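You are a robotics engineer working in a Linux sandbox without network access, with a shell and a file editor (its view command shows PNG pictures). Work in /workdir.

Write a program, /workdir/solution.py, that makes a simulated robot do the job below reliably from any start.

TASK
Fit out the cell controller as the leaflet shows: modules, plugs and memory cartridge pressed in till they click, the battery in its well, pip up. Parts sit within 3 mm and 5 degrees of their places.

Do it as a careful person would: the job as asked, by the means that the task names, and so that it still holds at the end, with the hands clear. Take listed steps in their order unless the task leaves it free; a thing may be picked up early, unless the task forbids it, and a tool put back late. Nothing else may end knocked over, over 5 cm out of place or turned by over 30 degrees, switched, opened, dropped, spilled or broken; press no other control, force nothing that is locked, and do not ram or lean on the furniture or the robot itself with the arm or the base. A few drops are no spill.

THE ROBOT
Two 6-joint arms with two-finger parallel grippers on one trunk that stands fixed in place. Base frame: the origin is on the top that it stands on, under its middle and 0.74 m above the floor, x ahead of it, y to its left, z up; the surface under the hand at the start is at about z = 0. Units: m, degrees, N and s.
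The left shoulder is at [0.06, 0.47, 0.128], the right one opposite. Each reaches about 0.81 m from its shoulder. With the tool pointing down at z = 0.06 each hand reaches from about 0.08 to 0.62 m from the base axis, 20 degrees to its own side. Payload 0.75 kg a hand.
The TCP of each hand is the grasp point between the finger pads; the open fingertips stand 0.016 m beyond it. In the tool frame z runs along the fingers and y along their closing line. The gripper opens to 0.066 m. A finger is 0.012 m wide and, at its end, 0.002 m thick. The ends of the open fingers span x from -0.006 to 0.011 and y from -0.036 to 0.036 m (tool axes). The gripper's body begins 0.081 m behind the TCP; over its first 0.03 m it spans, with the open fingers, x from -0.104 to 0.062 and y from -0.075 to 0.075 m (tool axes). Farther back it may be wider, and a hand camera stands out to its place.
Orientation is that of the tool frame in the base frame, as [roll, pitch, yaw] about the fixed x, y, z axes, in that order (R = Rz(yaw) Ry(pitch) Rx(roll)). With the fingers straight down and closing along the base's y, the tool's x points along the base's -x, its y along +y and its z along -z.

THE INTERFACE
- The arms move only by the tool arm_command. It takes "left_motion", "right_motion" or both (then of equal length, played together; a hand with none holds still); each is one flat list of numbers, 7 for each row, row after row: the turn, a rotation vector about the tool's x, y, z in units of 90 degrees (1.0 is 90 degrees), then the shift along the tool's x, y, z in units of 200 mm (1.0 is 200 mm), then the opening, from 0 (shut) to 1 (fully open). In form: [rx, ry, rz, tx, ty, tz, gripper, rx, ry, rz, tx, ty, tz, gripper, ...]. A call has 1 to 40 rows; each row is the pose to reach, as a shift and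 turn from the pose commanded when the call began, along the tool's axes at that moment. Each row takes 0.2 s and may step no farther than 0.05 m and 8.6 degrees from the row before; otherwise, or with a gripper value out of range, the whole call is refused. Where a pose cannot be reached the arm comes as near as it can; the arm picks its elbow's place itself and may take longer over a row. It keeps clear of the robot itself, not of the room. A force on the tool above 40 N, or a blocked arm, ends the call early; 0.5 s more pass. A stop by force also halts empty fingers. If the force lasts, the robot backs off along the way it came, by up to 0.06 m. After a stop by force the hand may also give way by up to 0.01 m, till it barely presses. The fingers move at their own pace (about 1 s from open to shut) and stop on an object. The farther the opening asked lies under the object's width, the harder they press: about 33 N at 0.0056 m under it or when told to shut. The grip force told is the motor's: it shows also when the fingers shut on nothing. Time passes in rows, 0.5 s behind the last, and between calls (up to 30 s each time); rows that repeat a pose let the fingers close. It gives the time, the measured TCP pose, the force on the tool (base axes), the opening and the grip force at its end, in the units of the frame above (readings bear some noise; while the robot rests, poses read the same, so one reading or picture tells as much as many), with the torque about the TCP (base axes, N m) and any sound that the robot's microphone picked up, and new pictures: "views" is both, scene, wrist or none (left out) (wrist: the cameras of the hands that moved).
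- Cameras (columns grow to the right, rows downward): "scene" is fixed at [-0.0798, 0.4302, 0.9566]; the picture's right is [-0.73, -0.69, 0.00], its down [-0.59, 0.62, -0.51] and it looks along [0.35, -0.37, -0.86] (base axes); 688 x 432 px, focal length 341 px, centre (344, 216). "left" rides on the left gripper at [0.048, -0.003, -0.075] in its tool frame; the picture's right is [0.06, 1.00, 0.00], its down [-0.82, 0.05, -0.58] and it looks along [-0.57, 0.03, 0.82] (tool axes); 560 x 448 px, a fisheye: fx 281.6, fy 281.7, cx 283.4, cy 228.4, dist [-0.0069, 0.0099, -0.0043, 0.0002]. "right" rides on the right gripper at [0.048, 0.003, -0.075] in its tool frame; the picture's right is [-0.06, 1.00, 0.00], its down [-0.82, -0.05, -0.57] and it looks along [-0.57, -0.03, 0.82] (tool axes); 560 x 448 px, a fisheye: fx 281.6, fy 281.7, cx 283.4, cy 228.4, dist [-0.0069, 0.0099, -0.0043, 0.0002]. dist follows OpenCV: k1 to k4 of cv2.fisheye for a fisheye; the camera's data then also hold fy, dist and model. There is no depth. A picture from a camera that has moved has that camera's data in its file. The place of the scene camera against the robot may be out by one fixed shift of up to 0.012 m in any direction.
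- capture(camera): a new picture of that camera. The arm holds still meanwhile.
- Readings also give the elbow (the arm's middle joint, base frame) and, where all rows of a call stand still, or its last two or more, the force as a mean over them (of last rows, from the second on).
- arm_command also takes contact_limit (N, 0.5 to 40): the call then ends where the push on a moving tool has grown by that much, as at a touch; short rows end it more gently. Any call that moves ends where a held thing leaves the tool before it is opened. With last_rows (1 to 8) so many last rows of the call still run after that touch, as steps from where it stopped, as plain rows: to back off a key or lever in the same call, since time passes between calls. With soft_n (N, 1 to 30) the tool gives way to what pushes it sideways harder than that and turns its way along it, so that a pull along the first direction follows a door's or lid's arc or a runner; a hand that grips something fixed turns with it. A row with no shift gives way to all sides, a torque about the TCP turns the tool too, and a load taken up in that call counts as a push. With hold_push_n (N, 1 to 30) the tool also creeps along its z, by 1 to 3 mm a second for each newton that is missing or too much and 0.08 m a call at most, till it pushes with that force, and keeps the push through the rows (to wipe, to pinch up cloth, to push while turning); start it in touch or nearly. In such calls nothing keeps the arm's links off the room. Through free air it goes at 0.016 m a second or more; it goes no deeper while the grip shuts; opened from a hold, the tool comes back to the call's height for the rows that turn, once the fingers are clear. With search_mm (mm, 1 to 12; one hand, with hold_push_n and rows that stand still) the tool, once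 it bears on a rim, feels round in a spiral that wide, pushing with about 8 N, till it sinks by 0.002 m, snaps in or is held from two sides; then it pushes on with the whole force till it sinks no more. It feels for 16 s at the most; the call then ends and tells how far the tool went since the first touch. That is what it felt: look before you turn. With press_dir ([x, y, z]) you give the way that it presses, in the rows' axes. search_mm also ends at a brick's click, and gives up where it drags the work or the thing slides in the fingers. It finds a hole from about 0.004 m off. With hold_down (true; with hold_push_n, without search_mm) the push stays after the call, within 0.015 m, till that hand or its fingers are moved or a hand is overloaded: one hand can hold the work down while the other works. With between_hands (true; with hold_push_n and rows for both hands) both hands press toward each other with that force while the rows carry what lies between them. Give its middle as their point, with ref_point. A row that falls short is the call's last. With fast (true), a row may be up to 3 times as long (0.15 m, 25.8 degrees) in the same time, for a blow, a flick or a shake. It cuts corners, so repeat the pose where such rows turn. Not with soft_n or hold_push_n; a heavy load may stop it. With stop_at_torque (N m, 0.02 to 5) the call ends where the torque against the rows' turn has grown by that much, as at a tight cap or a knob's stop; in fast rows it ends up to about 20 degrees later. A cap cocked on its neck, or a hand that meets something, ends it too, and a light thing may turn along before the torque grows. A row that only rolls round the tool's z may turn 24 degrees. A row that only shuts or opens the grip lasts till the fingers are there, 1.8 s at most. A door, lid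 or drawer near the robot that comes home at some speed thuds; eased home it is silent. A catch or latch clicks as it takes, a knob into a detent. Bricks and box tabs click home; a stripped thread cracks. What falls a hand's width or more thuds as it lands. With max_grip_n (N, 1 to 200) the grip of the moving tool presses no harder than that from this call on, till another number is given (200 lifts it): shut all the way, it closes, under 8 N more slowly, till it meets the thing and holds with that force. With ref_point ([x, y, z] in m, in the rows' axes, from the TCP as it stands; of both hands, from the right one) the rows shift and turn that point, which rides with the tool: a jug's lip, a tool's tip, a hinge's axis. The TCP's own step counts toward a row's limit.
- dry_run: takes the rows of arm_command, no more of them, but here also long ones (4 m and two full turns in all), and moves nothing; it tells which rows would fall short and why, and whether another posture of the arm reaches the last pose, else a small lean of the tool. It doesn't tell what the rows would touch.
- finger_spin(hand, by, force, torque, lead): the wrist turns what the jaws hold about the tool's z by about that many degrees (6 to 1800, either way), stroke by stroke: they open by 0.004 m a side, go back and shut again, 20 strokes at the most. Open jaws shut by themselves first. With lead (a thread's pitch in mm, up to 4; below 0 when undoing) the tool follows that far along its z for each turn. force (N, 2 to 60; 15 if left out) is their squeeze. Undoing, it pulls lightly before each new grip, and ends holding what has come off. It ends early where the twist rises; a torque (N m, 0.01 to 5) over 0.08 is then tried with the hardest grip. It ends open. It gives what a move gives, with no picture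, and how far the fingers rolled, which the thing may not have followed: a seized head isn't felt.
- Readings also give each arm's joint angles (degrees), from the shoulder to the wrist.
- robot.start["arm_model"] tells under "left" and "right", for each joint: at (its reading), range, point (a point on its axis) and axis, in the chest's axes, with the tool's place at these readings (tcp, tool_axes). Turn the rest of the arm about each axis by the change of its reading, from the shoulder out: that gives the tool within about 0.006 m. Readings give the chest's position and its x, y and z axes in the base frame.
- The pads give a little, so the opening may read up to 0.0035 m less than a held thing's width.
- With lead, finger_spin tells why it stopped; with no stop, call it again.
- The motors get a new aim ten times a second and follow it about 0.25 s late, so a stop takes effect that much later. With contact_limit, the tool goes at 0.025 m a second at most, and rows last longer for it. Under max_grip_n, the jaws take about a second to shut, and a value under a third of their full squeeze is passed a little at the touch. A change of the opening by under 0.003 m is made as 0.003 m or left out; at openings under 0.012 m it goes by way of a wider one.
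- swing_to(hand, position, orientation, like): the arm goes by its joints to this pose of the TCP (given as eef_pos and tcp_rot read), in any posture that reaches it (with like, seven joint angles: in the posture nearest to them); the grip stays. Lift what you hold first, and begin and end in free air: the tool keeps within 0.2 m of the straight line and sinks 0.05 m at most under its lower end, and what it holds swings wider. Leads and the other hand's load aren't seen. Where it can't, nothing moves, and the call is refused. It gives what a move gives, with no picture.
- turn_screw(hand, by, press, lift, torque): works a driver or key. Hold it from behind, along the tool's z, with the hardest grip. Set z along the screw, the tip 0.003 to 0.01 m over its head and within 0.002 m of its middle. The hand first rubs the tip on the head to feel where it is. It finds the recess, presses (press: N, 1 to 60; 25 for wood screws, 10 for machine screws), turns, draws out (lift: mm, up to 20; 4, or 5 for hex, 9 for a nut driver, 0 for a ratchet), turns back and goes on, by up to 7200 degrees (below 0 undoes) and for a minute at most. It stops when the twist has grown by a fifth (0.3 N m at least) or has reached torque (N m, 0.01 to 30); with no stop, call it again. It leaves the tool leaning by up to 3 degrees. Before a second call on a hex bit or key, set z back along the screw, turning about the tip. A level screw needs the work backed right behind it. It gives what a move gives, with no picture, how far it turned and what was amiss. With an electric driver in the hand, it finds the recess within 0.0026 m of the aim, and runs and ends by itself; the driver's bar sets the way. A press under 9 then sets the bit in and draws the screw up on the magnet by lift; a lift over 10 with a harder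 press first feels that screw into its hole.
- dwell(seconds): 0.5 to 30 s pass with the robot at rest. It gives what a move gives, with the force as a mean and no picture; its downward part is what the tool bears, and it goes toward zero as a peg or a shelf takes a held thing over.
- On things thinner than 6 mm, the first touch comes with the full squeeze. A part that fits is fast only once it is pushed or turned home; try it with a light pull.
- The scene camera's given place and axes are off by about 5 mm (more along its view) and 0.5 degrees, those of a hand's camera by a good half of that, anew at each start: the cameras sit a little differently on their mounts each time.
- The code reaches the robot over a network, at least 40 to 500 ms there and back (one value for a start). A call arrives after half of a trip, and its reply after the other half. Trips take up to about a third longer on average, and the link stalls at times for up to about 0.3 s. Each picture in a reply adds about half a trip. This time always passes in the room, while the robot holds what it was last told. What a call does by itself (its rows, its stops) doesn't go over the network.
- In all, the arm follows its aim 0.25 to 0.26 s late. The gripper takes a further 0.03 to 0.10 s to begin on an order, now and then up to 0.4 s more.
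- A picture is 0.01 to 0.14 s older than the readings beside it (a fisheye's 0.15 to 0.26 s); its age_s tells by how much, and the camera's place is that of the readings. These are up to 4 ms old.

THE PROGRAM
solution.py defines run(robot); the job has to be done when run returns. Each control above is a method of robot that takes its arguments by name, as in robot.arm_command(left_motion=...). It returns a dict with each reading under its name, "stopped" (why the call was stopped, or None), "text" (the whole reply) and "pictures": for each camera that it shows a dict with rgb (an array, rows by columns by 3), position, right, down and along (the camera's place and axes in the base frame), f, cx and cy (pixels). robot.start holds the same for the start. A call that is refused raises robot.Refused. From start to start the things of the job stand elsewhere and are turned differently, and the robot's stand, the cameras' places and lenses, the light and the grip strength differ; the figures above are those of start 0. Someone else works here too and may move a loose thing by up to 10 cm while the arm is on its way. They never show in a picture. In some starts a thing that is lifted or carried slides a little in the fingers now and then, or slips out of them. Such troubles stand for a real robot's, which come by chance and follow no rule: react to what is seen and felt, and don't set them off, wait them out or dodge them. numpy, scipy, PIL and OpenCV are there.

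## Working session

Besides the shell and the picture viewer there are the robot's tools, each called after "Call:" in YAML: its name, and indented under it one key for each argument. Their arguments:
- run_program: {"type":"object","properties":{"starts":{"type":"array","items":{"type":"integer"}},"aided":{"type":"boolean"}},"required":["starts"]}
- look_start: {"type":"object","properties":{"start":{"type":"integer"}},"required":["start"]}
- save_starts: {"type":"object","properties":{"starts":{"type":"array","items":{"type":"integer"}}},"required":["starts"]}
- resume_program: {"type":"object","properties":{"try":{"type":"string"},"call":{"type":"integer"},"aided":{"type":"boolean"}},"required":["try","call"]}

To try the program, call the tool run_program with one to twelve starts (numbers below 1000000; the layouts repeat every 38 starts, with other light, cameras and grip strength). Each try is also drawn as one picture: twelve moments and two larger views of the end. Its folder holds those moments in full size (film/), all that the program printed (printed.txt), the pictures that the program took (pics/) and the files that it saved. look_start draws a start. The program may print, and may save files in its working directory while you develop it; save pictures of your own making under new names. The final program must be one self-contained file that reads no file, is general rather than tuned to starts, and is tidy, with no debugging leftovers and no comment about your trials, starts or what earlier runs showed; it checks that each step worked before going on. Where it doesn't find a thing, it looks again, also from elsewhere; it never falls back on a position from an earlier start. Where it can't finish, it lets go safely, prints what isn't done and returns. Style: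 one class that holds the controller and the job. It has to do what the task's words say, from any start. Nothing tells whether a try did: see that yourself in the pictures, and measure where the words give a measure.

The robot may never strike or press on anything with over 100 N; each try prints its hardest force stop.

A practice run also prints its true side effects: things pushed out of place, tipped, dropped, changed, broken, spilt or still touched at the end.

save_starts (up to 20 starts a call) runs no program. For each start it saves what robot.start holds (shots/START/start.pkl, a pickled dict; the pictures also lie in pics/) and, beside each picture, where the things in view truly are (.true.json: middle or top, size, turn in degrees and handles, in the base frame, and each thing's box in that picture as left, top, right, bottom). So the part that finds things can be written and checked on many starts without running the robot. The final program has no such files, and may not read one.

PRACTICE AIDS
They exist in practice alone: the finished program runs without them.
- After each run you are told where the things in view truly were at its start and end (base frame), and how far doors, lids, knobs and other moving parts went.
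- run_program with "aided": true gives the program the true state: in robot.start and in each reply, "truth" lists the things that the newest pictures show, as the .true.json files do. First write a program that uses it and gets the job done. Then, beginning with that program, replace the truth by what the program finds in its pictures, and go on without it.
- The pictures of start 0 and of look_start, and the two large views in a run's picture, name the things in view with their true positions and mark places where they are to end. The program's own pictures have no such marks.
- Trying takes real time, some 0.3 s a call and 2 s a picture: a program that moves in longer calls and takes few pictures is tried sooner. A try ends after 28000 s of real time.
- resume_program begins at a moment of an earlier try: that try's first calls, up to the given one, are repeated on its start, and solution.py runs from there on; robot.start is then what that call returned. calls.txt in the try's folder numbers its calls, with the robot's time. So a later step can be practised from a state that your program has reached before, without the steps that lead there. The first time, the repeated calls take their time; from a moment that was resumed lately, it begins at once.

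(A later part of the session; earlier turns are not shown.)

```bash
cd /workdir; cat src/e_find.py src/e_hunt.py
```

```text
    # ---------------------------------------------------------------- looking round

    def viewpoints(self, hand, target, distances, leans, bearings=(-180, 180), count=200):
        """Tool poses from which the camera sees the target."""
        pick = self.random.uniform
        for _ in range(count):
            axes = turn(Z, pick(*bearings)) @ turn(Y, pick(*leans)) @ turn(Z, pick(-180, 180)) @ DOWN
            ray = unit(np.array([pick(-0.25, 0.05), pick(-0.1, 0.1), 1]))
            yield pose(target - axes @ (pick(*distances) * ray + self.lens(hand)[:3, 3]), axes)

    def look_from(self, hand, poses, value=lambda q: 0, gap=0.015):
        """Goes to the best of the poses that is clear, and gives the picture from there."""
        obstacles = self.obstacles(hand)
        postures = [q for q in (self.joints_for(hand, T) for T in poses) if self.slack(hand, q) > 0]
        for q in sorted(postures, key=lambda q: abs(q - self.joints(hand)).max() / 100 - value(q)):
            if min(self.clearance(hand, q, obstacles)) > gap:
                self.take_turn(hand)
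                self.widen(hand, 0.066)
                path = self.route(hand, self.joints(hand), q, obstacles)
                if path is not None and self.accepted(hand, path):
                    self.require(self.follow(hand, path, views="wrist"))
                    return self.picture(hand)
        return None

    def look_at(self, place, distances, leans, bearings):
        """A picture of that place, by the hand that is best placed for it."""
        hands = sorted(HANDS, key=lambda h: np.linalg.norm(place - SHOULDER[h]) - 0.15 * (h == self.working))
        return next(filter(None, (self.look_from(h, self.viewpoints(h, place, distances, leans, bearings)) for h in hands)), None)

    def find_leaflet(self, views):
        """Fits the rim of the leaflet's white face to the pictures; tells whether its foot and a side were seen."""
        rim = outline(-210, 210, 4, 300, 0, step=20)
        probes = apply(LEAFLET_FACE, rim[:, :3] + np.array([4, 12, 30, -4, -12, -30])[:, None, None] * MM * rim[:, 6:9])
        mean, deviation = np.array([self.rack[0, 3] + 0.3, self.rack[1, 3], -90]), np.array([0.08, 0.12, 12])
        for view in views:
            self.colours(view)
            view["white"] = np.clip((view["tint"] @ (1, -1, 0) - 0.05) / 0.07, 0, 1) * (view["tint"][..., 2] > -0.35)
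        for _ in range(6):
            tries = mean + deviation * self.random.normal(size=(1000, 3))
            points = np.array([apply(pose((x, y, 0), turn(Z, yaw)), probes) for x, y, yaw in tries])
            scores = 0
            for view in views:
                pixels = self.project(view, apply(inv(self.camera(view)), points))
                white, shown = self.look_up(view["white"], pixels), self.look_up(view["open"], pixels)
                scores = scores + ((white[:, :3] - white[:, 3:]) * shown[:, :3] * shown[:, 3:]).mean(1)
            best = np.argsort(-scores.sum(1))[:15]
            mean, deviation = tries[best].mean(0), 1.2 * tries[best].std(0)
        foot, left, right = [scores[best[0], rim[:, 6:9] @ inward > 0.9].mean() for inward in (Y, X, -X)]
        self.note("leaflet", mean, foot, left, right)  #D
        if foot > 0.5 and left + right > 0.5:
            self.leaflet = pose((*mean[:2], 0), turn(Z, mean[2]))
        return self.leaflet is not None

    def sight_rack(self, view):
        """Finds the rack in the picture, and calibrates on it."""
        camera = self.camera(view)
        if self.rack is None:
            T, information, score = self.search_rack(view, inv(camera) @ pose((0.24, 0, 0), turn(Z, -90)), 0.16, 3)
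        else:
            T, information, score = self.search_rack(view, inv(camera) @ self.rack, 0.05, 2)
        self.note("rack %.2f" % score, score and self.rack is not None and to_twist(T @ inv(self.rack) @ camera) / TWIST_UNIT)  #D
        if score < 0.52:
            return False
        if self.rack is None:
            self.rack = pose((camera @ T)[:3, 3] * (1, 1, 0), turn(Z, heading((camera @ T)[:3, 0])))
        self.calibrate(view, T, information)
        return True

    def find_workplace(self):
        """Finds the rack and the leaflet from well back, where the hands have room in any case."""
        for hand in HANDS:
            self.require(self.slide(hand, pose((0.22, self.tool(hand)[1, 3], 0.27), self.tool(hand)[:3, :3]), 1.0))
        views = []
        for hand, pitch, yaw in (("left", 0, 0), ("left", 6, -22), ("left", 12, 15), ("left", -15, 0),
                                 ("right", 0, 0), ("right", 6, 22), ("right", 12, -15), ("right", -15, 0)):
            self.take_turn(hand)
            place = (0.19, 0.17 * SHOULDER[hand][1], 0.25)
            self.travel(hand, pose(place, turn(Z, yaw) @ turn(Y, -pitch) @ DOWN), views="wrist")
            view = self.picture(hand)
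            if self.sight_rack(view):
                views.append(view)
                if len(views) > 1 and self.find_leaflet(views):
                    return
        raise Trouble("the rack and the leaflet are not to be seen")

    def calibrate_arm(self, hand):
        """Looks at the rack from the postures that tell most about the arm's errors."""
        weight = np.linalg.inv(spread([0.7, 0.7, 0.7, 0.2, 0.2, 0.2]))

        def gain(q):
            J = self.camera_rates(hand, q)[1]
            return np.linalg.slogdet(np.eye(6) + weight @ J @ self.covariance @ J.T)[1]

        target, good = apply(self.rack, np.array([0.03, -0.01, 0.02])), 0
        for _ in range(16):
            view = self.look_from(hand, self.viewpoints(hand, target, (0.18, 0.3), (0, 40), count=300), gain, 0.03)
            good += view is not None and self.sight_rack(view)
            if good == 8:
                return
        if good < 4:
            raise Trouble(f"the {hand} camera does not see the rack")

    def missing(self):
        return [name for name in PARTS if name not in self.where and name != self.load]

    def lose(self, name, place, fallen=False):
        self.note("lost", name, place)  #D
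        self.where.pop(name, None)
        self.inspected.discard(name)
        self.last_seen[name] = place
        if fallen:
            self.fallen.add(name)
            self.tumbled.add(name)

    def rests(self, name, doubting=False):
        """The ways in which to expect a part to rest."""
        if doubting or name in self.tumbled:
            return ("upright", "side", "head") if "battery" in name else tuple(RESTS)
        if name in self.where:
            up = self.where[name][2, :3]
            return (max(RESTS, key=lambda rest: RESTS[rest][2] @ (abs(up[0]), abs(up[1]), up[2])),)
        return ("upright",) if "battery" in name else ("side", "upright") if name in self.last_seen else ("side",)

    def free_ground(self, view, ignore, stride):
        """The points on the table that a grid of pixels looks at, and which of them no known thing hides."""
        eye, (height, width) = self.camera(view)[:3, 3], view["open"].shape
        ground = self.on_level(view, np.mgrid[:width:stride, :height:stride].T + stride / 2 - 1, 0)
        rays = ground + np.linspace(0.1, 0.9, 16)[:, None, None, None] ** 2 * (eye - ground)
        return ground, (self.distance(rays, self.obstacles(view["hand"], ignore)).min(0) > 0.003) & self.on_table(ground)

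    def patches(self, view, sought):
        """Colours, places and sizes of the patches that nothing but a sought part accounts for."""
        eye = self.camera(view)[:3, 3]
        free = cv2.resize(np.uint8(self.free_ground(view, sought, 4)[1]), view["open"].shape[::-1], interpolation=cv2.INTER_NEAREST)
        for tone in list(COLOURS)[1:]:
            mask = cv2.morphologyEx(free * (self.colours(view)[tone] > 0.5), cv2.MORPH_OPEN, np.ones((3, 3)))
            _, _, stats, centres = cv2.connectedComponentsWithStats(mask)
            for area, place in zip(stats[1:, 4], self.on_level(view, centres[1:], 0.015)):
                far = np.linalg.norm(place - eye)
                if far < 0.48:
                    yield tone, place, np.sqrt(area) * far / view["f"]

    def spot(self, view, sought, names, doubting):
        """Clues to the named ones of the sought parts in the picture: weight (over one is sure), name and pose."""
        for tone, place, size in self.patches(view, sought):
            for name in names:
                bulk, colour = np.cbrt(np.prod(2 * HALF[name])), PARTS[name][1]
                if tone == (colour if colour in COLOURS else "grey") and 0.4 < size / bulk < 1.7:
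                    reach = (0.6 if "module" in name and tone != "grey" else 0.4) * bulk
                    T, merit, verdict = self.recognise(view, name, place, reach, self.rests(name, doubting))
                    if merit > 1.1 and (verdict > 2 or "module" not in name):
                        yield merit - 0.43 + 0.06 * (min(verdict, 8) - 4) * ("module" in name), name, T

    def weigh(self, clues, sought):
        """Gives each sought part the place of its best clue that no better one claims; tells which parts stay in doubt."""
        chosen = {}
        for weight, name, T in sorted(clues, key=lambda clue: -clue[0] - 0.4 * ("module" in clue[1])):
            if name not in chosen and not any(np.all(abs(apply(inv(near), T[:3, 3])) < HALF[other] + HALF[name][0])
                                              for other, (_, near) in chosen.items()):
                chosen[name] = weight, T
        self.where = {name: T for name, T in self.where.items() if name not in sought}
        self.where.update({name: T for name, (_, T) in chosen.items()})
        return [name for name in sought if name not in chosen or chosen[name][0] < 1]

    def look_over(self, points, interest):
        """Takes a picture that shows much of what is of interest at those points; gives it, and the points that it shows."""
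        sides = {hand: interest * (np.linalg.norm(points - SHOULDER[hand], axis=1) < 0.56) for hand in HANDS}
        hand = max(HANDS, key=lambda h: sides[h].sum() * (2.5 if h == self.working else 1))
        optics = dict(self.robot.start["pictures"][hand], hand=hand, width=0.066)
        mask = self.unhidden(optics)

        def shown(q):
            local = apply(inv(self.tool(hand, q) @ self.lens(hand)), points)
            return self.look_up(mask, self.project(optics, local)) * (np.linalg.norm(local, axis=1) < 0.4)

        targets = self.random.choice(points, 40, p=sides[hand] / sides[hand].sum())
        poses = [T for target in targets for T in self.viewpoints(hand, target, (0.2, 0.32), (0, 40), count=8)]
        view = self.look_from(hand, poses, lambda q: 6 * interest @ shown(q) / sides[hand].sum(), 0.025)
        return view, shown(self.joints(hand))

    def survey(self):
        """Looks over the table till each part has a place; most where one has gone missing or is in doubt."""
        points = np.array([(x, y, 0.01) for x in np.arange(-0.06, 0.7, 0.04) for y in np.arange(-0.6, 0.61, 0.04)])
        points = points[self.on_table(points) & (self.distance(points, self.obstacles(self.working, PARTS)) > 0.01)]
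        unseen = np.exp(-(np.linalg.norm(points - (0.25, 0, 0), axis=1) / 0.6) ** 4)
        sought = doubtful = self.missing()
        clues, patience = [], 3 + len(sought)
        for count in range(36):
            if count == 22 and self.missing():
                self.inspected.clear()
                sought = doubtful = [name for name in PARTS if name not in self.fitted]
            hints = [(self.where[name][:3, 3], 0.04) if name in self.where else (self.last_seen[name], 0.13)
                     for name in doubtful if name in self.where or name in self.last_seen]
            interest = unseen * (bool(self.missing()) + 1e-6 + sum(
                40 * np.exp(-(np.linalg.norm((points - place)[:, :2], axis=1) / radius) ** 2) for place, radius in hints))
            view, shown = self.look_over(points, interest)
            if view is not None:
                unseen[shown] *= 0.2
                clues += self.spot(view, sought, doubtful, count >= patience)
                doubtful = self.weigh(clues, sought)
                self.note("survey", count, "doubt", doubtful, "missing", self.missing())  #D
            if not doubtful or (count >= patience and not self.missing()):
                [self.note_pose("spot", name, self.where[name]) for name in sought]  #D
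                return
        for name in self.missing():
            self.lose(name, self.last_seen.get(name, self.rack[:3, 3]), True)
        if self.missing():
            raise Trouble("not found: " + ", ".join(self.missing()))

    def review(self, view):
        """Gives up the loose parts whose places show bare table."""
        bare = cv2.erode(np.uint8(self.colours(view)["table"] > 0.6), np.ones((9, 9)))
        back = inv(self.camera(view))
        for name, T in list(self.where.items()):
            local = apply(back @ T, 0.6 * CORNERS * HALF[name])
            if name not in self.fitted and np.linalg.norm(local[0]) < 0.25 and self.look_up(bare, self.project(view, local)).all():
                self.lose(name, T[:3, 3])

    def inspect(self, name):
        """Looks at a part closely, till it is sure where the part lies and which end is its top."""
        misses = 0
        for count in range(7):
            T = self.where[name]
            telling = T[:3, 0 if "cartridge" in name else 2]
            bearing = heading(telling) + 180 * (count % 2)
            bearings = (-180, 180) if count % 3 == 2 or abs(telling[2]) > 0.5 else (bearing - 35, bearing + 35)
            view = self.look_at(T[:3, 3], (0.15, 0.21), (20 + 3 * count, 40 + 3 * count), bearings)
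            if view is None:
                continue
            self.review(view)
            if self.missing():
                return
            seen, merit, verdict = self.recognise(view, name, T[:3, 3], 0.02, self.rests(name, misses > 1))
            self.note_pose("inspect %.2f %.1f" % (merit, verdict), name, seen)  #D
            if merit < 1.1 or verdict < -1:
                misses += 1
                continue
            agrees = seen[:3, 2] @ T[:3, 2] > 0.9
            self.where[name] = seen @ HALF_TURN if agrees and seen[:3, 1] @ T[:3, 1] < 0 else seen
            if verdict > (2.5 if "module" in name else 0.8) and merit > 1.5 - 0.3 * agrees - 0.03 * count:
                self.inspected.add(name)
                return
        self.lose(name, self.where[name][:3, 3], True)
        raise Trouble("it cannot be made out")

    # ---------------------------------------------------------------- a part that has fallen

    def scenery(self):
        """The things that are known to stand on the table, as boxes: pose, bounds and colour."""
        things = [(self.rack, bounds, "rack") for bounds in self.rack_model()[1]]
        things += [(self.rack, box(-139.5, 139.5, -55.2, 50.2, 0, 3), "plate"), (self.rack, box(-115, 115, -30, 30, 0, RACK_FLOOR), "rack")]
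        things += [(self.rack, box(x - width / 2, x + width / 2, -39, -30, 22, 22.5), label if label in COLOURS else "grey")
                   for x, width, label in zip(SLOTS.values(), SLOT_WIDTHS, LABELS)]
        things += [(T, np.array([corners.min(0), corners.max(0)]), tone)
                   for name, T in self.where.items() for tone, corners in self.layers(name) if tone]
        if "processor module" in self.fitted:
            things.append((self.where["processor module"], box(-22, 22, -26, 26, 28, 29.5), "dark"))
        return things

    def relief(self):
        """A map, by the millimetre, of the heights below which a fallen part cannot lie, and above which nothing bears it."""
        heights = np.zeros((1600, 1200), np.float32)
        shapes = [apply(T, bounds.mean(0) + CORNERS * (bounds[1] - bounds[0]) / 2) for T, bounds, _ in self.scenery()]
        for corners in sorted(shapes, key=lambda c: c[:, 2].max()):
            cv2.fillConvexPoly(heights, cv2.convexHull(np.int32(corners[:, :2] / MM + MAP_ORIGIN)), corners[:, 2].max())
        sockets = 0.01 * (heights > 0.06)
        return np.stack([cv2.erode(heights, np.ones((7, 7))) - sockets - 0.002, cv2.dilate(heights, np.ones((11, 11))) + 0.004], -1)

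    def surprise(self, view, name):
        """How much better than the known things each colour of the part explains a pixel; and where the pixel's ray ends."""
        maps, eye = self.colours(view), self.camera(view)[:3, 3]
        ground, free = self.free_ground(view, self.missing(), 2)
        share, tones = np.ones(free.shape), np.where(free, "table", "anything")
        for T, bounds, tone in self.scenery():
            spans = (bounds[:, None, None] - apply(inv(T), eye)) / ((ground - eye) @ T[:3, :3] + 1e-9)
            enter = spans.min(0).max(-1)
            hit = (enter > 0) & (enter < np.minimum(share, spans.max(0).min(-1)))
            share[hit], tones[hit] = enter[hit], tone
        explained = np.max([cv2.dilate(np.uint8(tones == tone), np.ones((3, 3))) * maps.get(tone, view["open"])[::2, ::2]
                            for tone in np.unique(tones)], 0)
        gains = [cv2.blur(np.float32(maps[tone][::2, ::2] - explained), (3, 3)) for tone, _ in self.layers(name) if tone]
        return np.stack([gains[0], gains[-1], share * np.linalg.norm(ground - eye, axis=-1)], -1), unit(ground - eye)

    def presence(self, views, name, places, axes):
        """For each pose of the part, the share of its surface that shows where nothing else explains the pictures."""
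        normals, points = np.trunc(SURFACE) / HALF[name], SURFACE * HALF[name]
        capped = points[:, 2] > HALF[name][2] - PARTS[name][2] * MM
        total = 0
        for view in views:
            back = inv(self.camera(view))
            turned = np.swapaxes(back[:3, :3] @ axes, 1, 2)
            local = points @ turned + apply(back, places)[:, None]
            far = np.linalg.norm(local, axis=-1)
            facing = np.maximum(-((normals @ turned) * local).sum(-1) / far, 0)
            body, cap, behind = np.moveaxis(self.look_up(view["surprise"][0], self.project(view, local) / 2), -1, 0)
            total = total + (facing * (far < behind + 0.002) * np.where(capped, cap, body)).sum(1)
        return 4 * total / abs(normals).sum() / len(views)

    def supported(self, relief, name, places, axes):
        """The places, raised or lowered so that the part neither floats nor reaches into anything."""
        points = np.vstack([SURFACE, CORNERS]) * HALF[name] @ np.swapaxes(axes, 1, 2)
        limits = (self.look_up(relief, (points + places[:, None])[..., :2] / MM + MAP_ORIGIN) - points[..., 2:]).max(1)
        return np.c_[places[:, :2], np.clip(places[:, 2], *limits.T)]

    def gather(self, views, name, relief, count=400):
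        """Lets random poses of the part climb to where the pictures show it; gives their presence and them, the best first."""
        size, seeds, odds = np.linalg.norm(HALF[name]), [], []
        for view in views:
            maps, rays = view["surprise"]
            far = maps[..., 2] - size * self.random.uniform(0.5, 3, maps.shape[:2])
            seeds.append(self.camera(view)[:3, 3] + (far[..., None] * rays).reshape(-1, 3))
            near = np.exp(-np.linalg.norm((seeds[-1] - self.last_seen[name])[:, :2], axis=1) / 0.08)
            odds.append((np.maximum(maps[..., 1], 0) ** 4 * far ** 2 * (far < 0.45)).ravel() * near + 1e-20)
        places = self.random.choice(np.vstack(seeds), 10 * count, p=np.hstack(odds) / np.sum(odds))
        axes = Rotation.from_quat(self.random.normal(size=(len(places), 4))).as_matrix()
        places = self.supported(relief, name, places, axes)
        scores = self.presence(views, name, places, axes)
        for step in np.geomspace(0.4, 0.04, 70):
            best = np.argsort(-scores)[:int(count * (step / 0.4) ** 0.5)]
            scores, places, axes = scores[best], places[best], axes[best]
            turned = Rotation.from_rotvec(step * self.random.normal(size=places.shape)).as_matrix() @ axes
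            moved = self.supported(relief, name, places + 0.5 * step * size * self.random.normal(size=places.shape), turned)
            tried = self.presence(views, name, moved, turned)
            better = tried > scores
            scores[better], places[better], axes[better] = tried[better], moved[better], turned[better]
        return [(scores[i], pose(places[i], axes[i])) for i in np.argsort(-scores)]

    def fit_free(self, views, name, T, sigmas):
        """Refines a part's pose by its edges in one picture after the other; gives the pose and each share of edges met."""
        covariance, scores = spread(sigmas), []
        hiding = [(self.rack, self.rack_model()[1])] + [(place, np.array([(-HALF[other], HALF[other])]))
                                                        for other, place in self.where.items()
                                                        if other != name and np.linalg.norm((place - T)[:3, 3]) < 0.12]
        for view in views:
            camera, solids = self.camera(view), [(inv(T) @ place, boxes) for place, boxes in hiding]
            seen, information, score = self.fit(view, inv(camera) @ T, lambda eye: self.part_edges(name, eye), solids, covariance, 20)
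            T, scores = camera @ seen, scores + [score]
            covariance = np.linalg.inv(np.linalg.inv(covariance) + information / 3) + spread([0.6, 0.6, 0.6, 0.5, 0.5, 0.5])
        return T, np.array(scores)

    def pin_down(self, views, name, relief, poses):
        """The pose near one of those that agrees best with the pictures: its merit, the share of it that edges give, and it."""
        size, found = np.linalg.norm(HALF[name]) / MM, []
        for T in poses:
            T, scores = self.fit_free(2 * views, name, T, [1 + size / 25] * 3 + [6] * 3)
            places, axes, scores = T[None, :3, 3], T[None, :3, :3], scores[len(views):]
            afloat = np.linalg.norm(self.supported(relief, name, places, axes) - places)
            edges = (scores.sum() + 0.3) / (np.count_nonzero(scores) + 1) - afloat / 0.02
            found.append((edges + self.presence(views, name, places, axes)[0], edges, T))
        return max(found, key=lambda f: f[0])

    def locate(self, views, name, relief, found):
        """What pin_down gives for the poses found and for the part's seat, and then for turns of the best."""
        seat = self.rack @ self.seat_of(name)
        poses = [T for _, T in found[:12] + found[12::8]]
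        poses += [pose(np.r_[self.random.normal(size=2) * 0.002 * i, 0.008]) @ seat for i in range(4)]
        best = self.pin_down(views, name, relief, poses)
        T = best[2]
        poses = [T @ pose(axes=axes) for axes in Rotation.create_group("O").as_matrix() if axes[:, 0].sum() > 0]
        poses += [T @ from_twist(self.random.normal(size=6) * TWIST_UNIT * (2, 2, 2, 9, 9, 9)) for _ in range(8)]
        merit, edges, T = max(best, self.pin_down(views, name, relief, poses + [pose(T[:3, 3], levelled(T[:3, :3]))]), key=lambda f: f[0])
        alike = [T @ pose(axes=turn(axis, 180)) for axis in (Z, X, Y)[:1 if "module" in name else 3]]
        return merit, edges, max([T] + alike, key=lambda U: np.sum(U[:3, :3] * seat[:3, :3] * (1, 1, 2)))

    def perched(self, name):
        """Whether a part rests on something else than the bare table."""
        T = self.where[name]
        return abs(T[2, :3]).max() < 0.985 or T[2, 3] - abs(T[2, :3]) @ HALF[name] > 0.0035

    def hunt(self, name):
        """Looks from all round for a part that may have come to rest anyhow, near where it was last seen."""
        place, views, relief = self.last_seen[name] * (1, 1, 0.4), [], self.relief()
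        for count in range(10):
            view = self.look_at(place, (0.15, 0.24), (25, 55), (100 * count - 35, 100 * count + 35))
            if view is None:
                continue
            self.review(view)
            views = views[-4:] + [dict(view, surprise=self.surprise(view, name))]
            found = self.gather(views, name, relief)
            self.note_pose("gather %.2f" % found[0][0], name, found[0][1])  #D
            if found[0][0] > 0.15:
                place = found[0][1][:3, 3]
            elif count > 4:
                place = self.last_seen[name] * (1, 1, 0) + 0.08 * turn(Z, 137 * count)[:, 0]
            if len(views) > 3:
                merit, edges, T = self.locate(views, name, relief, found)
                self.note_pose("hunt %.2f %.2f" % (merit, edges), name, T)  #D
                if edges > 0.6 - 0.008 * count and merit > max(edges + 0.04, 1.2 - 0.11 * count):
                    self.where[name] = T
                    if not self.perched(name):
                        axes = levelled(T[:3, :3])
                        self.where[name] = pose((*T[:2, 3], abs(axes[2]) @ HALF[name]), axes)
                    break
        self.fallen.discard(name)
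```

```bash
cd /workdir; cat src/f_plan.py
```

```text
    # ---------------------------------------------------------------- choosing grips and places

    @staticmethod
    def seat_of(name):
        """Where a part belongs, in the rack's frame."""
        module, x, y, z, yaw = SEATS[name]
        return pose(np.array([SLOTS[module] + x, y, z]) * MM, turn(Z, yaw))

    @staticmethod
    def grip_at(name, T, across, tilt):
        """The tool pose that takes a part across that direction; with a positive tilt the camera side is up."""
        up = unit(Z - across[2] * across)
        level = np.c_[np.cross(up, across), across, -up]
        axes = level @ turn(Y, tilt)
        depth = 0.008
        for face in (-up, np.sign(tilt) * level[:, 0])[:1 + (tilt in TURNING_TILTS)]:
            extent = abs(face @ T[:3, :3]) @ HALF[name]
            depth = min(depth, (extent - 0.0032 - 0.0047 * abs(axes[:, 0] @ face)) / (axes[:, 2] @ face))
        if tilt == 0 and T[2, 2] > 0.9:
            depth = GRIP_DEPTH[name.split()[-1]] * MM - HALF[name][2]
        return pose(T[:3, 3] + (depth - 0.016) * axes[:, 2] - 0.002 * axes[:, 0], axes)

    @staticmethod
    def gap(name, grip):
        """The width of the part between the fingers; grip: the part in the tool's frame."""
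        return 2 * HALF[name][np.argmax(abs(grip[1, :3]))]

    @staticmethod
    def squared(name, grip):
        """The grip once the fingers have turned the part parallel to their pads, and centred it."""
        axis = np.argmax(abs(grip[1, :3]))
        if "battery" in name and axis < 2:
            across = unit(Y - grip[1, 2] * grip[:3, 2])
        else:
            across = grip[:3, axis] * np.sign(grip[1, axis])
        turned = pose(axes=swing(across, Y)) @ grip
        return pose(-turned[1, 3] * Y) @ turned

    def span(self, name, grip):
        """The opening with which to come down to a grip."""
        skew = np.linalg.norm(to_twist(grip @ inv(self.squared(name, grip)))[3:])
        return min(self.gap(name, grip) + 0.014 + 0.03 * skew, 0.066)

    @staticmethod
    def hover(name, T, tool):
        """The tool pose above a grip, with the fingertips clear of the part."""
        top = T[2, 3] + abs(T[2, :3]) @ HALF[name]
        return pose((top + 0.018 - apply(tool, 0.016 * Z)[2]) * Z) @ tool

    def ease(self, hand, tool, obstacles, width, rise=0.04, room=0.014):
        """How well the hand can come down to that pose: over nought if it can, one if with room to spare."""
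        postures = [self.joints_for(hand, pose(up * Z) @ tool) for up in (0, rise)]
        slack = min(self.slack(hand, q) for q in postures)
        if slack < 0:
            return -1
        beside, below = np.min([self.clearance(hand, q, obstacles, width) for q in postures], 0)
        return -1 if below < 0 else min(1, slack, beside / room)

    def grips(self, name, T, tilts, skews=(0,)):
        """Tool poses that take a part at T, each with its tilt."""
        if "battery" in name and abs(T[2, 2]) > 0.9:
            directions = [T[:3, :3] @ turn(Z, angle)[:, 0] for angle in range(0, 360, 30)]
        elif "battery" in name:
            directions = [sign * axis for axis in (np.cross(Z, T[:3, 2]), T[:3, 2]) for sign in (-1, 1) if abs(axis[2]) < 0.3]
        else:
            directions = [sign * T[:3, axis] for axis in range(3) for sign in (-1, 1) if abs(T[2, axis]) < 0.65]
        return [(self.grip_at(name, T, turn(Z, skew) @ unit(across), tilt), tilt)
                for across in directions for tilt in tilts for skew in skews]

    def plain_grips(self, name, T):
        """Grips for taking a part elsewhere: the tool pose, and the axes in which it is set down."""
        return [(tool, levelled(T[:3, :3])) for tool, _ in self.grips(name, T, (0, 20, -20, -40))]

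    def odd_grips(self, name, T):
        """Grips for a part in a corner: askew, far tilted, or near one end."""
        skew, found = 10 if "module" in name else 22, []
        for tool, _ in self.grips(name, T, (0, 20, 40, -20, -40, -52), (0, skew, -skew)):
            along = unit(np.cross(Z, tool[:3, 1]))
            spare = max(HALF[name][np.argmax(abs(along @ T[:3, :3]))] - 0.009, 0)
            found += [(pose(shift * along) @ tool, levelled(T[:3, :3])) for shift in {-spare, 0, spare}]
        return found

    def shallow_grips(self, name, T):
        """Grips for a part that lies low between other things: by what stands out of it towards the hand."""
        found = []
        for tool, axes in self.plain_grips(name, T) + self.odd_grips(name, T)[::2]:
            depth = abs(tool[:3, 2] @ T[:3, :3]) @ HALF[name] + 0.016 - (inv(tool) @ T)[2, 3]
            found.append((tool @ pose(-max(depth - 0.4 * abs(tool[:3, 2] @ T[:3, :3]) @ HALF[name] - 0.004, 0) * Z), axes))
        return found

    def turning_grips(self, name, T):
        """Grips with which a part can be set down a quarter turn nearer to upright."""
        turned = [(tool, turn(tool[:3, 1], -90 * np.sign(tilt)) @ T[:3, :3]) for tool, tilt in self.grips(name, T, TURNING_TILTS)]
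        return [(tool, axes) for tool, axes in turned if axes[2, 2] > T[2, 2] + 0.5]

    def open_grips(self, name, T, grips):
        """Those of the grips that a hand can take, the easiest first: ease, hand, tool pose and axes."""
        found = []
        for hand in HANDS:
            obstacles = self.obstacles(hand, (name,))
            for tool, axes in grips:
                failures = sum(side == hand and np.allclose(old, tool, atol=0.2) and np.allclose(old[:, 3], tool[:, 3], atol=0.012)
                               for side, old in self.tried)
                ease = self.ease(hand, tool, obstacles, self.span(name, inv(tool) @ T))
                found.append((ease * 0.6 ** failures, hand, tool, axes))
        return sorted((grip for grip in found if grip[0] > 0), key=lambda grip: 0.2 * grip[2][2, 2] - grip[0])

    def fitting_grips(self, name, T):
        """The ways in which a part at T can be taken and fitted: ease, hand, tool pose and the pose at its seat."""
        seat, round_part = self.rack @ self.seat_of(name), "battery" in name
        grips = [(tool, None) for tool, _ in self.grips(name, T, (0,)) if round_part or abs(tool[:3, 1] @ T[:3, 1]) > 0.9]
        for ease, hand, tool, _ in self.open_grips(name, T, grips if T[2, 2] > 0.9 else []):
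            grip = inv(tool) @ T
            goals = [pose(seat[:3, 3], turn(Z, angle) @ seat[:3, :3] @ DOWN @ grip[:3, :3]) for angle in (0, 180)]
            for goal in goals if round_part else [seat]:
                obstacles, width = self.obstacles(hand, (name,)), self.gap(name, grip) + 0.006
                reach = self.ease(hand, pose(0.002 * Z) @ goal @ inv(grip), obstacles, width, 0.08, 1e-6)
                if reach > 0:
                    yield min(ease, 0.3 + 0.7 * reach), hand, tool, goal

    def moves_left(self, name, T):
        """A rough count of the moves that a part at T needs before it can be fitted."""
        away = np.linalg.norm((self.rack @ self.seat_of(name) - T)[:2, 3])
        grips = self.fitting_grips(name, T) if T[2, 2] > 0.9 else self.open_grips(name, T, self.turning_grips(name, T))
        ease = max((grip[0] for grip in grips), default=0)
        return 2 * (1 - T[2, 2]) + (1 - ease if ease > 0.25 else 1.5) + away

    def places(self, name, hand, grip, axes):
        """The best poses on the table for setting down a part held by that grip, turned about z from axes; with their costs."""
        obstacles, near = self.obstacles(hand, (name,)), self.rack @ self.seat_of(name)
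        spots = near[:3, 3] * (1, 1, 0) + self.random.normal(size=(1500, 3)) * (0.14, 0.2, 0) + abs(axes[2]) @ HALF[name] * Z
        radius, found = np.linalg.norm((abs(axes) @ HALF[name])[:2]) + 0.015, []
        for spot in spots[self.on_table(spots, 0.1) & (self.distance(spots, obstacles) > radius)]:
            T = pose(spot, turn(Z, self.random.uniform(0, 360)) @ axes)
            ease = self.ease(hand, T @ inv(grip), obstacles, self.span(name, grip))
            if ease > 0.3:
                found.append((0.5 * (1 - ease) + self.moves_left(name, T), T))
                if len(found) == 60:
                    break
        return sorted(found, key=lambda place: place[0])[:4]

    def moves(self, name, grips, count):
        """Ways to set a part down elsewhere with the easiest of those grips, the best first: hand, tool pose and goal."""
        T, found = self.where[name], []
        grips = self.open_grips(name, T, grips)
        for hand in HANDS:
            for ease, _, tool, axes in [grip for grip in grips if grip[1] == hand][:count]:
                for cost, goal in self.places(name, hand, self.squared(name, inv(tool) @ T), axes):
                    way = 0.3 * np.linalg.norm((goal - T)[:2, 3]) + 0.1 * (hand != self.working)
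                    found.append((cost + way + 0.5 * (1 - ease) + 0.3 * tool[2, 2], hand, tool, goal))
        return [move[1:] for move in sorted(found, key=lambda move: move[0])]

    def first_feasible(self, name, moves):
        """The first move for which the hand has a way to the grip, and on to the goal, that the robot accepts."""
        T, ways = self.where[name], {}
        for hand, tool, goal in moves:
            obstacles, above = self.obstacles(hand, (name,)), self.hover(name, T, tool)
            key, end = (hand, tool.tobytes()), goal @ inv(self.squared(name, inv(tool) @ T))
            if ways.get(key, []) is None:
                continue
            self.take_turn(hand)
            there = self.route(hand, self.joints(hand), self.joints_for(hand, above), obstacles)
            if key not in ways:
                ways[key] = there if there is not None and self.accepted(hand, [*there, *self.line(hand, above, tool)]) else None
            if ways[key] is not None and there is not None:
                over = pose(0.07 * Z) @ end
                onward = self.route(hand, there[-1], self.joints_for(hand, over), obstacles)
                if onward is not None and self.accepted(hand, [*there[::3], *onward, *self.line(hand, over, end)]):
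                    return hand, tool, goal
        return None

    def plan(self, name):
        """The hand, grip and goal that bring a part into its seat, or nearer to being fitted; and whether it is the seat."""
        T = self.where[name]
        kinds = [(self.plain_grips, 2), (self.odd_grips, 8), (self.shallow_grips, 8)]
        if not self.perched(name):
            move = self.first_feasible(name, [grip[1:] for grip in sorted(self.fitting_grips(name, T), key=lambda grip: -grip[0])])
            if move:
                return *move, True
            kinds.insert(0, (self.turning_grips, 2))
        for grips, count in kinds:
            move = self.first_feasible(name, self.moves(name, grips(name, T), count))
            if move:
                return *move, False
        raise Trouble("no grip is free")
```

```bash
cd /workdir; cat src/g_work.py
```

```text
    # ---------------------------------------------------------------- taking and setting down

    def sight_part(self, view, name):
        """Corrects the place of a part that the hand hovers over."""
        before = self.where[name]
        self.review(view)
        if self.missing():
            raise Trouble("something has been moved")
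        if self.perched(name):
            T, edges = self.fit_free([view], name, before, [1.2, 1.2, 1.2, 1.5, 1.5, 1.5])
            self.note_pose("hover %.2f" % edges, name, T)  #D
            if edges < 0.3:
                self.lose(name, before[:3, 3], True)
                raise Trouble("it does not lie as it did")
            return
        score, T = self.match(view, name, [before], 0.012)[0]
        T, edges = max((self.fit_lying(view, name, start, 2.5) for start in (before, T)), key=lambda f: f[1])
        self.note_pose("hover %.2f %.2f" % (score, edges), name, T)  #D
        if edges < (0.3 if "battery" in name else 0.45) or score + edges < 0.75:
            self.inspected.discard(name)
            raise Trouble("it does not lie as it did")
        self.where[name] = T
        if "module" in name and T[2, 2] > 0.9:
            self.note("lettering %.2f" % self.lettering(view, T))  #D
            if name in self.last_seen and self.lettering(view, T) < -0.5:
                self.face_about(name)
                raise Trouble("it faces the other way")

    def pick(self, hand, name, tool, goal):
        """Takes a part, after a last look at it from above the grip."""
        grip, perched = inv(tool) @ self.where[name], self.perched(name)
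        width, span = self.gap(name, grip), self.span(name, grip)
        self.tried.append((hand, tool))
        self.widen(hand, span)
        self.travel(hand, self.hover(name, self.where[name], tool), views="wrist")
        for _ in range(3):
            self.sight_part(self.picture(hand), name)
            tool = self.where[name] @ inv(grip)
            above = self.hover(name, self.where[name], tool)
            if np.linalg.norm(to_twist(inv(self.tool(hand)) @ above) / TWIST_UNIT) < 4:
                break
            self.require(self.slide(hand, above, views="wrist"))
        lower = pose(-0.008 * Z) @ above
        self.follow(hand, self.line(hand, self.tool(hand), lower, 3) + self.line(hand, lower, tool)[1:], 0.35)
        self.note("down", to_twist(inv(tool) @ self.tool(hand)) / TWIST_UNIT)  #D
        there = self.catch_up(hand, tool)
        self.note("caught", to_twist(inv(tool) @ self.tool(hand)) / TWIST_UNIT)  #D
        if there:
            self.set_fingers(hand, 0, views="wrist")
            self.note("shut", self.reply[hand + "_grip_width"], width)  #D
        if not there or abs(self.reply[hand + "_grip_width"] - width + 0.001) > 0.0035:
            self.set_fingers(hand, span)
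            self.slide(hand, above)
            self.inspected.discard(name)
            if perched:
                self.lose(name, self.where[name][:3, 3], True)
            raise Trouble("the grip has missed")
        self.first_grip = self.grip = self.squared(name, inv(self.tool(hand)) @ self.where[name])
        self.load, self.refuge = name, self.where.pop(name)
        if perched:
            self.refuge = goal
        sigmas = [2, 0.6, 2, 0.4, 5, 0.4] if perched else [1.5, 0.6, 0.5, 0.4, 0.5, 0.4]
        self.grip_score, self.first_grip = self.fit_held(self.picture(hand), self.grip, sigmas)
        self.note("closed %.2f" % self.grip_score, (self.first_grip - self.grip)[:3, 3] / MM)  #D
        self.require(self.slide(hand, pose(0.04 * Z) @ tool, views="wrist"))
        self.check_grip(hand)

    def holding(self, hand):
        return self.reply[hand + "_grip_width"] > self.gap(self.load, self.grip) - 0.006

    def pinch(self, hand):
        """The frame between the fingertips whose z points down, in the tool's frame."""
        return pose(0.012 * Z, swing(Z, unit(-self.tool(hand)[2, :3] * (1, 0, 1))))

    def fit_held(self, view, grip, sigmas):
        """Fits the held part to the picture, with sigmas along the axes of the pinch; gives the score and the grip."""
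        lens, whole = self.lens(view["hand"]), dict(view, open=self.unhidden(view, False))
        seen, _, score = self.fit(whole, inv(lens) @ grip, lambda eye: self.part_edges(self.load, eye), [],
                                  spread(sigmas, inv(grip) @ self.pinch(view["hand"])), 30)
        return score, lens @ seen

    def measure_grip(self, hand):
        """Checks that the part is still held, and sees how it sits in the fingers; gives the picture."""
        view = self.picture(hand)
        if not self.holding(hand):
            raise Trouble("it has slipped out")
        score, self.grip = self.fit_held(view, self.first_grip, [0.5, 0.3, 0.6, 0.2, 0.6, 0.2])
        gain = 0  #D
        if score < self.grip_score - 0.08:
            pinch = self.pinch(hand)
            slides = [pinch @ pose(shift * Z, turn(Y, angle)) @ inv(pinch) @ self.first_grip
                      for shift in np.arange(-0.005, 0.006 + HALF[self.load][2], 0.005) for angle in (-24, -12, 0, 12, 24)]
            fits = [self.fit_held(view, grip, [0.7, 0.3, 2, 0.3, 4, 0.3]) for grip in slides]
            fits = [(edges - 0.35 * np.linalg.norm(to_twist(inv(self.first_grip) @ grip)[3:]), grip) for edges, grip in fits]
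            fits = [(score + 0.15, self.grip)] + sorted(fits, key=lambda f: -f[0])[:5]
            merits = [edges + 0.5 * self.match(view, self.load, [self.tool(hand) @ grip], 0)[0][0] for edges, grip in fits]
            self.grip = fits[np.argmax(merits)][1]
            gain = max(merits[1:]) - merits[0]  #D
        self.note_grip(hand, score, gain)  #D
        return view

    def has_slid(self):
        twist = to_twist(inv(self.first_grip) @ self.grip) / TWIST_UNIT
        return np.linalg.norm(twist[:3]) > 3 or np.linalg.norm(twist[3:]) > 5

    def check_grip(self, hand):
        """Checks that the part sits in the fingers as it was taken; gives the picture."""
        view = self.measure_grip(hand)
        if self.has_slid():
            raise Trouble("it has slid in the fingers")
        return view

    def hang(self, tool):
        """How far below the table a part that has slid would reach, with the hand there."""
        return max(-apply(tool @ self.grip, CORNERS * HALF[self.load])[:, 2].min(), 0) * self.has_slid()

    def set_down(self, hand, goal, wary=True):
        """Stands the held part on the table; by feel, if it hangs lower than it was taken."""
        name, tool = self.load, pose(-0.0015 * Z) @ goal @ inv(self.first_grip)
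        self.travel(hand, pose(max(0.035, self.hang(tool) + 0.015) * Z) @ tool, views="wrist")
        self.measure_grip(hand)
        for rise in [*np.arange(self.hang(tool), 0.002, -0.003), 0]:
            self.slide(hand, pose(rise * Z) @ tool, 0.25)
            lag = self.tool(hand)[2, 3] - tool[2, 3] - rise
            self.note("set", rise / MM, to_twist(inv(tool) @ self.tool(hand)) / TWIST_UNIT, "lag %.1f" % (lag / MM))  #D
            if lag > 0.004:
                self.relax(hand)
                break
        if not self.holding(hand):
            raise Trouble("it has slipped out")
        if wary and lag > 0.009:
            raise Trouble("something is in the way")
        if self.has_slid() or lag > 0.004:
            self.inspected.discard(name)
        place = (self.tool(hand) @ self.grip)[:3, 3] * (1, 1, 0) + goal[2, 3] * Z
        self.release(hand, pose(place, goal[:3, :3]), 0.014)
        self.require(self.slide(hand, self.hover(name, goal, tool)))

    def release(self, hand, T, play):
        self.set_fingers(hand, self.gap(self.load, self.grip) + play)
        self.where[self.load], self.load = T, None

    def recover(self):
        """Leaves the working hand empty and clear: a part that it still holds goes back to the table."""
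        hand = self.working
        self.take(self.robot.dwell(seconds=1))
        if self.load and self.holding(hand):
            if self.tool(hand)[2, 3] < 0.12:
                self.slide(hand, pose(0.03 * Z) @ self.tool(hand))
            self.inspected.discard(self.load)
            self.set_down(hand, self.refuge, False)
        elif self.load:
            name, self.load = self.load, None
            self.lose(name, self.tool(hand)[:3, 3], True)
        self.rise(hand)

    # ---------------------------------------------------------------- fitting

    def fit_assembly(self, view, start, sigmas, names, rack=True):
        """Fits the named parts in their seats, with or without the rack, to the picture; gives what fit gives."""
        rack_edges, boxes = self.rack_model()
        solids = [(pose(), boxes)] + [(self.seat_of(name), np.array([(-HALF[name], HALF[name])]))
                                      for name in {*self.fitted, *names} if "battery" not in name]
        if self.load:
            solids.append((inv(self.lens(view["hand"]) @ start) @ self.grip, np.array([(-HALF[self.load] - MM, HALF[self.load] + MM)])))

        def edges(eye):
            own = [moved_edges(self.seat_of(name), self.part_edges(name, apply(inv(self.seat_of(name)), eye))) for name in names]
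            return np.vstack(own + [rack_edges] * rack)

        return self.fit(view, start, edges, solids, spread(sigmas, pose(apply(inv(start), 0.1 * Z))))

    def sight_seat(self, view, name):
        """The rack's pose as this picture shows it at the seat of that part."""
        camera = self.camera(view)
        seen, _, score = self.fit_assembly(view, inv(camera) @ self.rack, [1.5, 1.5, 1.2, 0.4, 0.4, 0.4], self.fitted)
        self.note("seat %.2f" % score, to_twist(inv(self.rack @ self.seat_of(name)) @ camera @ seen @ self.seat_of(name)) / TWIST_UNIT)  #D
        if "module" not in name:
            seen = self.fit_assembly(view, seen, [0.6, 0.6, 0.2, 0.1, 0.1, 0.5], [SEATS[name][0] + " module"], False)[0]
        return camera @ seen

    def line_up(self, hand, goal, offset):
        """Brings the held part to that offset from its goal by sight; gives the aim that took it there, and the goal as seen."""
        name, aim = self.load, None
        for count in range(8):
            seen = self.sight_seat(self.check_grip(hand), name) @ inv(self.rack) @ goal
            above = pose(offset) @ seen @ inv(self.grip)
            miss = apply(self.tool(hand) @ self.grip, -HALF[name] * Z) - apply(above @ self.grip, -HALF[name] * Z)
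            self.note("miss", miss / MM, self.joints_for(hand, above) - self.joints(hand))  #D
            if aim is None or np.linalg.norm(miss) > 0.004:
                aim = self.joints_for(hand, above)
                way = np.where(self.joints_for(hand, pose(-0.01 * Z) @ above) > aim, 1.0, -1.0)
                over = pose(max(miss[2], 0.004) * Z) @ above
                path = self.line(hand, self.tool(hand), over, 3) + self.line(hand, over, pose(0.003 * Z) @ above)[1:]
                self.require(self.follow(hand, path, 0.4))
            elif np.hypot(*miss[:2]) < (0.6 if "module" in name else 0.25) * MM + 0.07 * MM * count:
                break
            else:
                mended = self.joints_for(hand, pose(miss * (-1, -1, 0)) @ self.tool(hand))
                aim = aim + (mended - self.joints(hand)) / (0.75 + 0.25 * count)
            self.settle(hand, aim, way, views="wrist")
        return aim, seen

    def lower(self, hand, aim, start, depths, force=0):
        """Goes straight down from the joint angles start, which that aim led to, and adds a push."""
        tool = self.tool(hand, start)
        path = [aim - start + self.joints_for(hand, pose(-depth * Z) @ tool) for depth in depths]
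        return self.send(hand, [self.order_for(hand, q, self.way[hand], -force * Z) for q in path + path[-1:]])

    def sink(self, hand, start):
        return self.tool(hand, start)[2, 3] - self.tool(hand)[2, 3]

    def push_home(self, hand, name, aim, start, depth):
        """Pushes harder and harder till the part snaps in or the hand has gone too deep, then eases off."""
        for force in range(6, 55, 4):
            snapped = self.snapped
            if snapped and force > 34:
                break
            going = self.lower(hand, aim, start, [depth], force)
            left = depth - self.sink(hand, start)
            self.note("push", force, "%.1f" % (left / MM), self.reply[hand + "_force"], self.snapped)  #D
            if left > 0.0037 and "module" not in name:
                self.snapped = False  # it was the module below
            if not going or snapped or left < -0.003:
                break
        self.relax(hand)

    def ease_in(self, hand, aim, start, rim, depth):
        """Lowers a loose part step by step till it bears on something; tells whether that is the floor of its well."""
        for step in np.arange(rim, depth + 0.003, 0.002):
            self.lower(hand, aim, start, [step - 0.001, step] if step > rim else np.linspace(0, rim, 5))
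            self.note("ease %.1f %.1f" % ((step - rim) / MM, (self.sink(hand, start) - rim) / MM), self.reply[hand + "_force"])  #D
            if step - self.sink(hand, start) > 0.0025:
                break
        return self.sink(hand, start) > rim + 0.0045

    def plug_in(self, hand, aim, start, rim, depth, bold):
        """Pushes a part home if it has entered its seat, or else if bold; tells whether it may be let go."""
        self.lower(hand, aim, start, np.linspace(0, rim + 0.006, 10))
        self.note("sunk %.1f" % ((self.sink(hand, start) - rim) / MM), self.reply[hand + "_force"])  #D
        if self.sink(hand, start) > rim and hand not in self.adrift:
            self.lower(hand, aim, start, [depth], 3)
        left = depth - self.sink(hand, start)
        self.note("push", 3, "%.1f" % (left / MM), self.reply[hand + "_force"], self.snapped)  #D
        if hand in self.adrift or left > (depth - rim + 0.001 if bold else 0.0072):
            return False
        self.push_home(hand, self.load, aim, start, depth)
        return self.snapped or (left < 0.0072 and depth - self.sink(hand, start) < left - 0.002)

    def insert(self, hand, goal):
        """Puts the held part into its seat and lets go; where it meets the rim, it tries again close by."""
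        name, axes = self.load, (goal @ inv(self.grip))[:3, :3]
        entry = (RACK_TOP if "module" in name else MODULE_TOP) * MM + HALF[name][2] - goal[2, 3]
        self.travel(hand, pose((0.066 if "module" in name else entry + 0.025) * Z) @ goal @ inv(self.grip), views="wrist")
        for count, (x, y) in enumerate(((0, 0), (0.8, 0), (-0.8, 0), (0, 0.7), (0, -0.7), (1.6, 0), (-1.6, 0))):
            aim, seen = self.line_up(hand, goal, axes @ (x, y, 0) * MM + (entry + 0.005) * Z)
            start, depth = self.joints(hand), (self.tool(hand) @ self.grip - seen)[2, 3]
            self.snapped = False
            if "battery" in name:
                inside = self.ease_in(hand, aim, start, depth - entry, depth)
            else:
                inside = self.plug_in(hand, aim, start, depth - entry, depth, count > 2)
            if inside:
                self.release(hand, goal, 0.007)
                self.require(self.slide(hand, pose(0.04 * Z) @ self.tool(hand), views="wrist"))
                return
            self.require(self.slide(hand, pose(0.003 * Z) @ self.tool(hand, start), 0.3, views="wrist"))
        self.recover()
        self.face_about(name)
        raise Trouble("it does not go in")

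    def face_about(self, name):
        """Takes a part that was lost from sight once to face the other way."""
        if name in self.last_seen and name in self.where:
            self.where[name] = self.where[name] @ HALF_TURN

    def in_seat(self, name):
        """Whether a part stands in its seat so that a push will take it home."""
        T = inv(self.rack @ self.seat_of(name)) @ self.where[name]
        return "battery" not in name and np.all(abs(T[:3, 3]) < (0.003, 0.0035, 0.0088)) and np.diag(T).min() > 0.988

    def press(self, name):
        """Presses a part that stands in its seat home with the shut fingertips."""
        spot = HALF[name] * Z + PRESSING_SPOTS.get(name, (0, 0, -8) if "module" in name else (0, 0, 0)) * np.array(MM)
        tools = [pose(spot) @ pose(axes=turn(Z, yaw) @ DOWN) @ pose((-0.002, 0, -0.0165)) for yaw in range(0, 360, 90)]
        seat = self.rack @ self.seat_of(name)
        hand, tool = max(((hand, tool) for hand in HANDS for tool in tools), key=lambda way: 0.2 * (way[0] == self.working) + self.ease(
            way[0], seat @ way[1], self.obstacles(way[0], (name,)), 0, room=1e-6))
        self.take_turn(hand)
        self.travel(hand, pose(0.045 * Z) @ seat @ tool, views="wrist")
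        tool = self.sight_seat(self.picture(hand), name) @ self.seat_of(name) @ tool
        self.set_fingers(hand, 0)
        self.require(self.slide(hand, pose(0.032 * Z) @ tool))
        self.require(self.slide(hand, pose(0.022 * Z) @ tool, 0.2))
        start, depth = self.joints(hand), self.tool(hand)[2, 3] - tool[2, 3]
        self.snapped = False
        self.lower(hand, start, start, np.linspace(0, depth, 10))
        self.push_home(hand, name, start, start, depth)
        self.require(self.slide(hand, pose(0.045 * Z) @ tool))
        self.set_fingers(hand, 0.066, views="wrist")
        self.where[name] = seat

    def sits(self, view, name):
        """Whether the picture shows the part in its seat."""
        start = inv(self.camera(view)) @ self.sight_seat(view, name)
        seen, _, edges = self.fit_assembly(view, start, [1, 1, 1.5, 0.3, 0.3, 1], [name], False)
        miss = (seen @ self.seat_of(name) - start @ self.seat_of(name))[:3, 3]
        score = self.match(view, name, [self.camera(view) @ start @ self.seat_of(name)], 0.001)[0][0]
        self.note("sits %.2f" % edges, inv(start)[:3, :3] @ miss / MM, "match %.2f" % score)  #D
        return edges > 0.5 and np.linalg.norm(miss) < 0.0022 and (score > 0.25 or "battery" not in name)

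    def seen_seated(self, name):
        """Whether the part is seen in its seat, from here or else from elsewhere."""
        hand, target = self.working, (self.rack @ self.seat_of(name))[:3, 3]
        views = (self.look_from(hand, self.viewpoints(hand, target, (0.14, 0.18), (10, 40))) if count else self.picture(hand)
                 for count in range(4))
        return any(self.sits(view, name) for view in views if view)

    # ---------------------------------------------------------------- the job

    def advance(self, name, may_press):
        """Takes the next step with a part; tells whether that has brought it home."""
        for other in sorted(self.fallen):
            self.hunt(other)
        if self.missing():
            self.survey()
        if may_press and self.in_seat(name):
            self.note("PRESS", name)  #D
            self.snapped = False
        elif name in self.inspected or self.perched(name):
            hand, tool, goal, fitting = self.plan(name)
            self.note("PLAN", name, hand, "tilt %.0f" % np.degrees(np.arcsin(tool[2, 0])), self.where[name][:2, 3], goal[:3, 3], round(goal[2, 2]), fitting)  #D
            self.pick(hand, name, tool, goal)
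            if not fitting:
                self.set_down(hand, goal)
                return False
            self.insert(hand, goal)
        else:
            self.inspect(name)
            return False
        for _ in range(2):
            if not self.snapped and "battery" not in name:
                self.press(name)
            self.sits(self.picture(self.working), name)  #D
            if not self.snapped and not self.seen_seated(name):
                self.lose(name, self.where[name][:3, 3], True)
                raise Trouble("it has not gone home")
        return True

    def install(self, name):
        """Brings one part into its seat, by way of as many grips as it takes."""
        self.tried, troubles, trouble = [], 0, ""
        for _ in range(60):
            try:
                if trouble:
                    self.recover()
                if self.advance(name, "not gone home" not in trouble):
                    self.fitted.append(name)
                    self.note_pose("DONE", name, self.where[name])  #D
                    return
                trouble = ""
            except (Trouble, self.robot.Refused) as reason:
                trouble = str(reason)
                self.note("TROUBLE", name, trouble)  #D
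                troubles += 5 if "not found" in trouble else 0 if self.load else 1
                if troubles > 12:
                    raise
                if troubles % 3 == 0 and not self.load and not self.fallen:
                    for other in set(self.where) - set(self.fitted):
                        self.lose(other, self.where[other][:3, 3], self.perched(other))
        raise Trouble("it cannot be brought to its seat")

    def finish(self):
        """Lets go safely and takes the hands clear."""
        for _ in range(3):
            try:
                self.recover()
                self.park()
                return
            except (Trouble, self.robot.Refused):
                continue

    def work(self):
        try:
            self.find_workplace()
            for hand in sorted(HANDS, key=lambda h: h != self.working):
                self.calibrate_arm(hand)
            for name in PARTS:
                self.install(name)
        except (Trouble, self.robot.Refused) as trouble:
            print(f"Stopped, since {trouble}.")
        self.finish()
        left = [name for name in PARTS if name not in self.fitted]
        print("Not fitted: " + ", ".join(left) if left else "All parts are fitted.")


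def run(robot):
    Fitter(robot).work()
```

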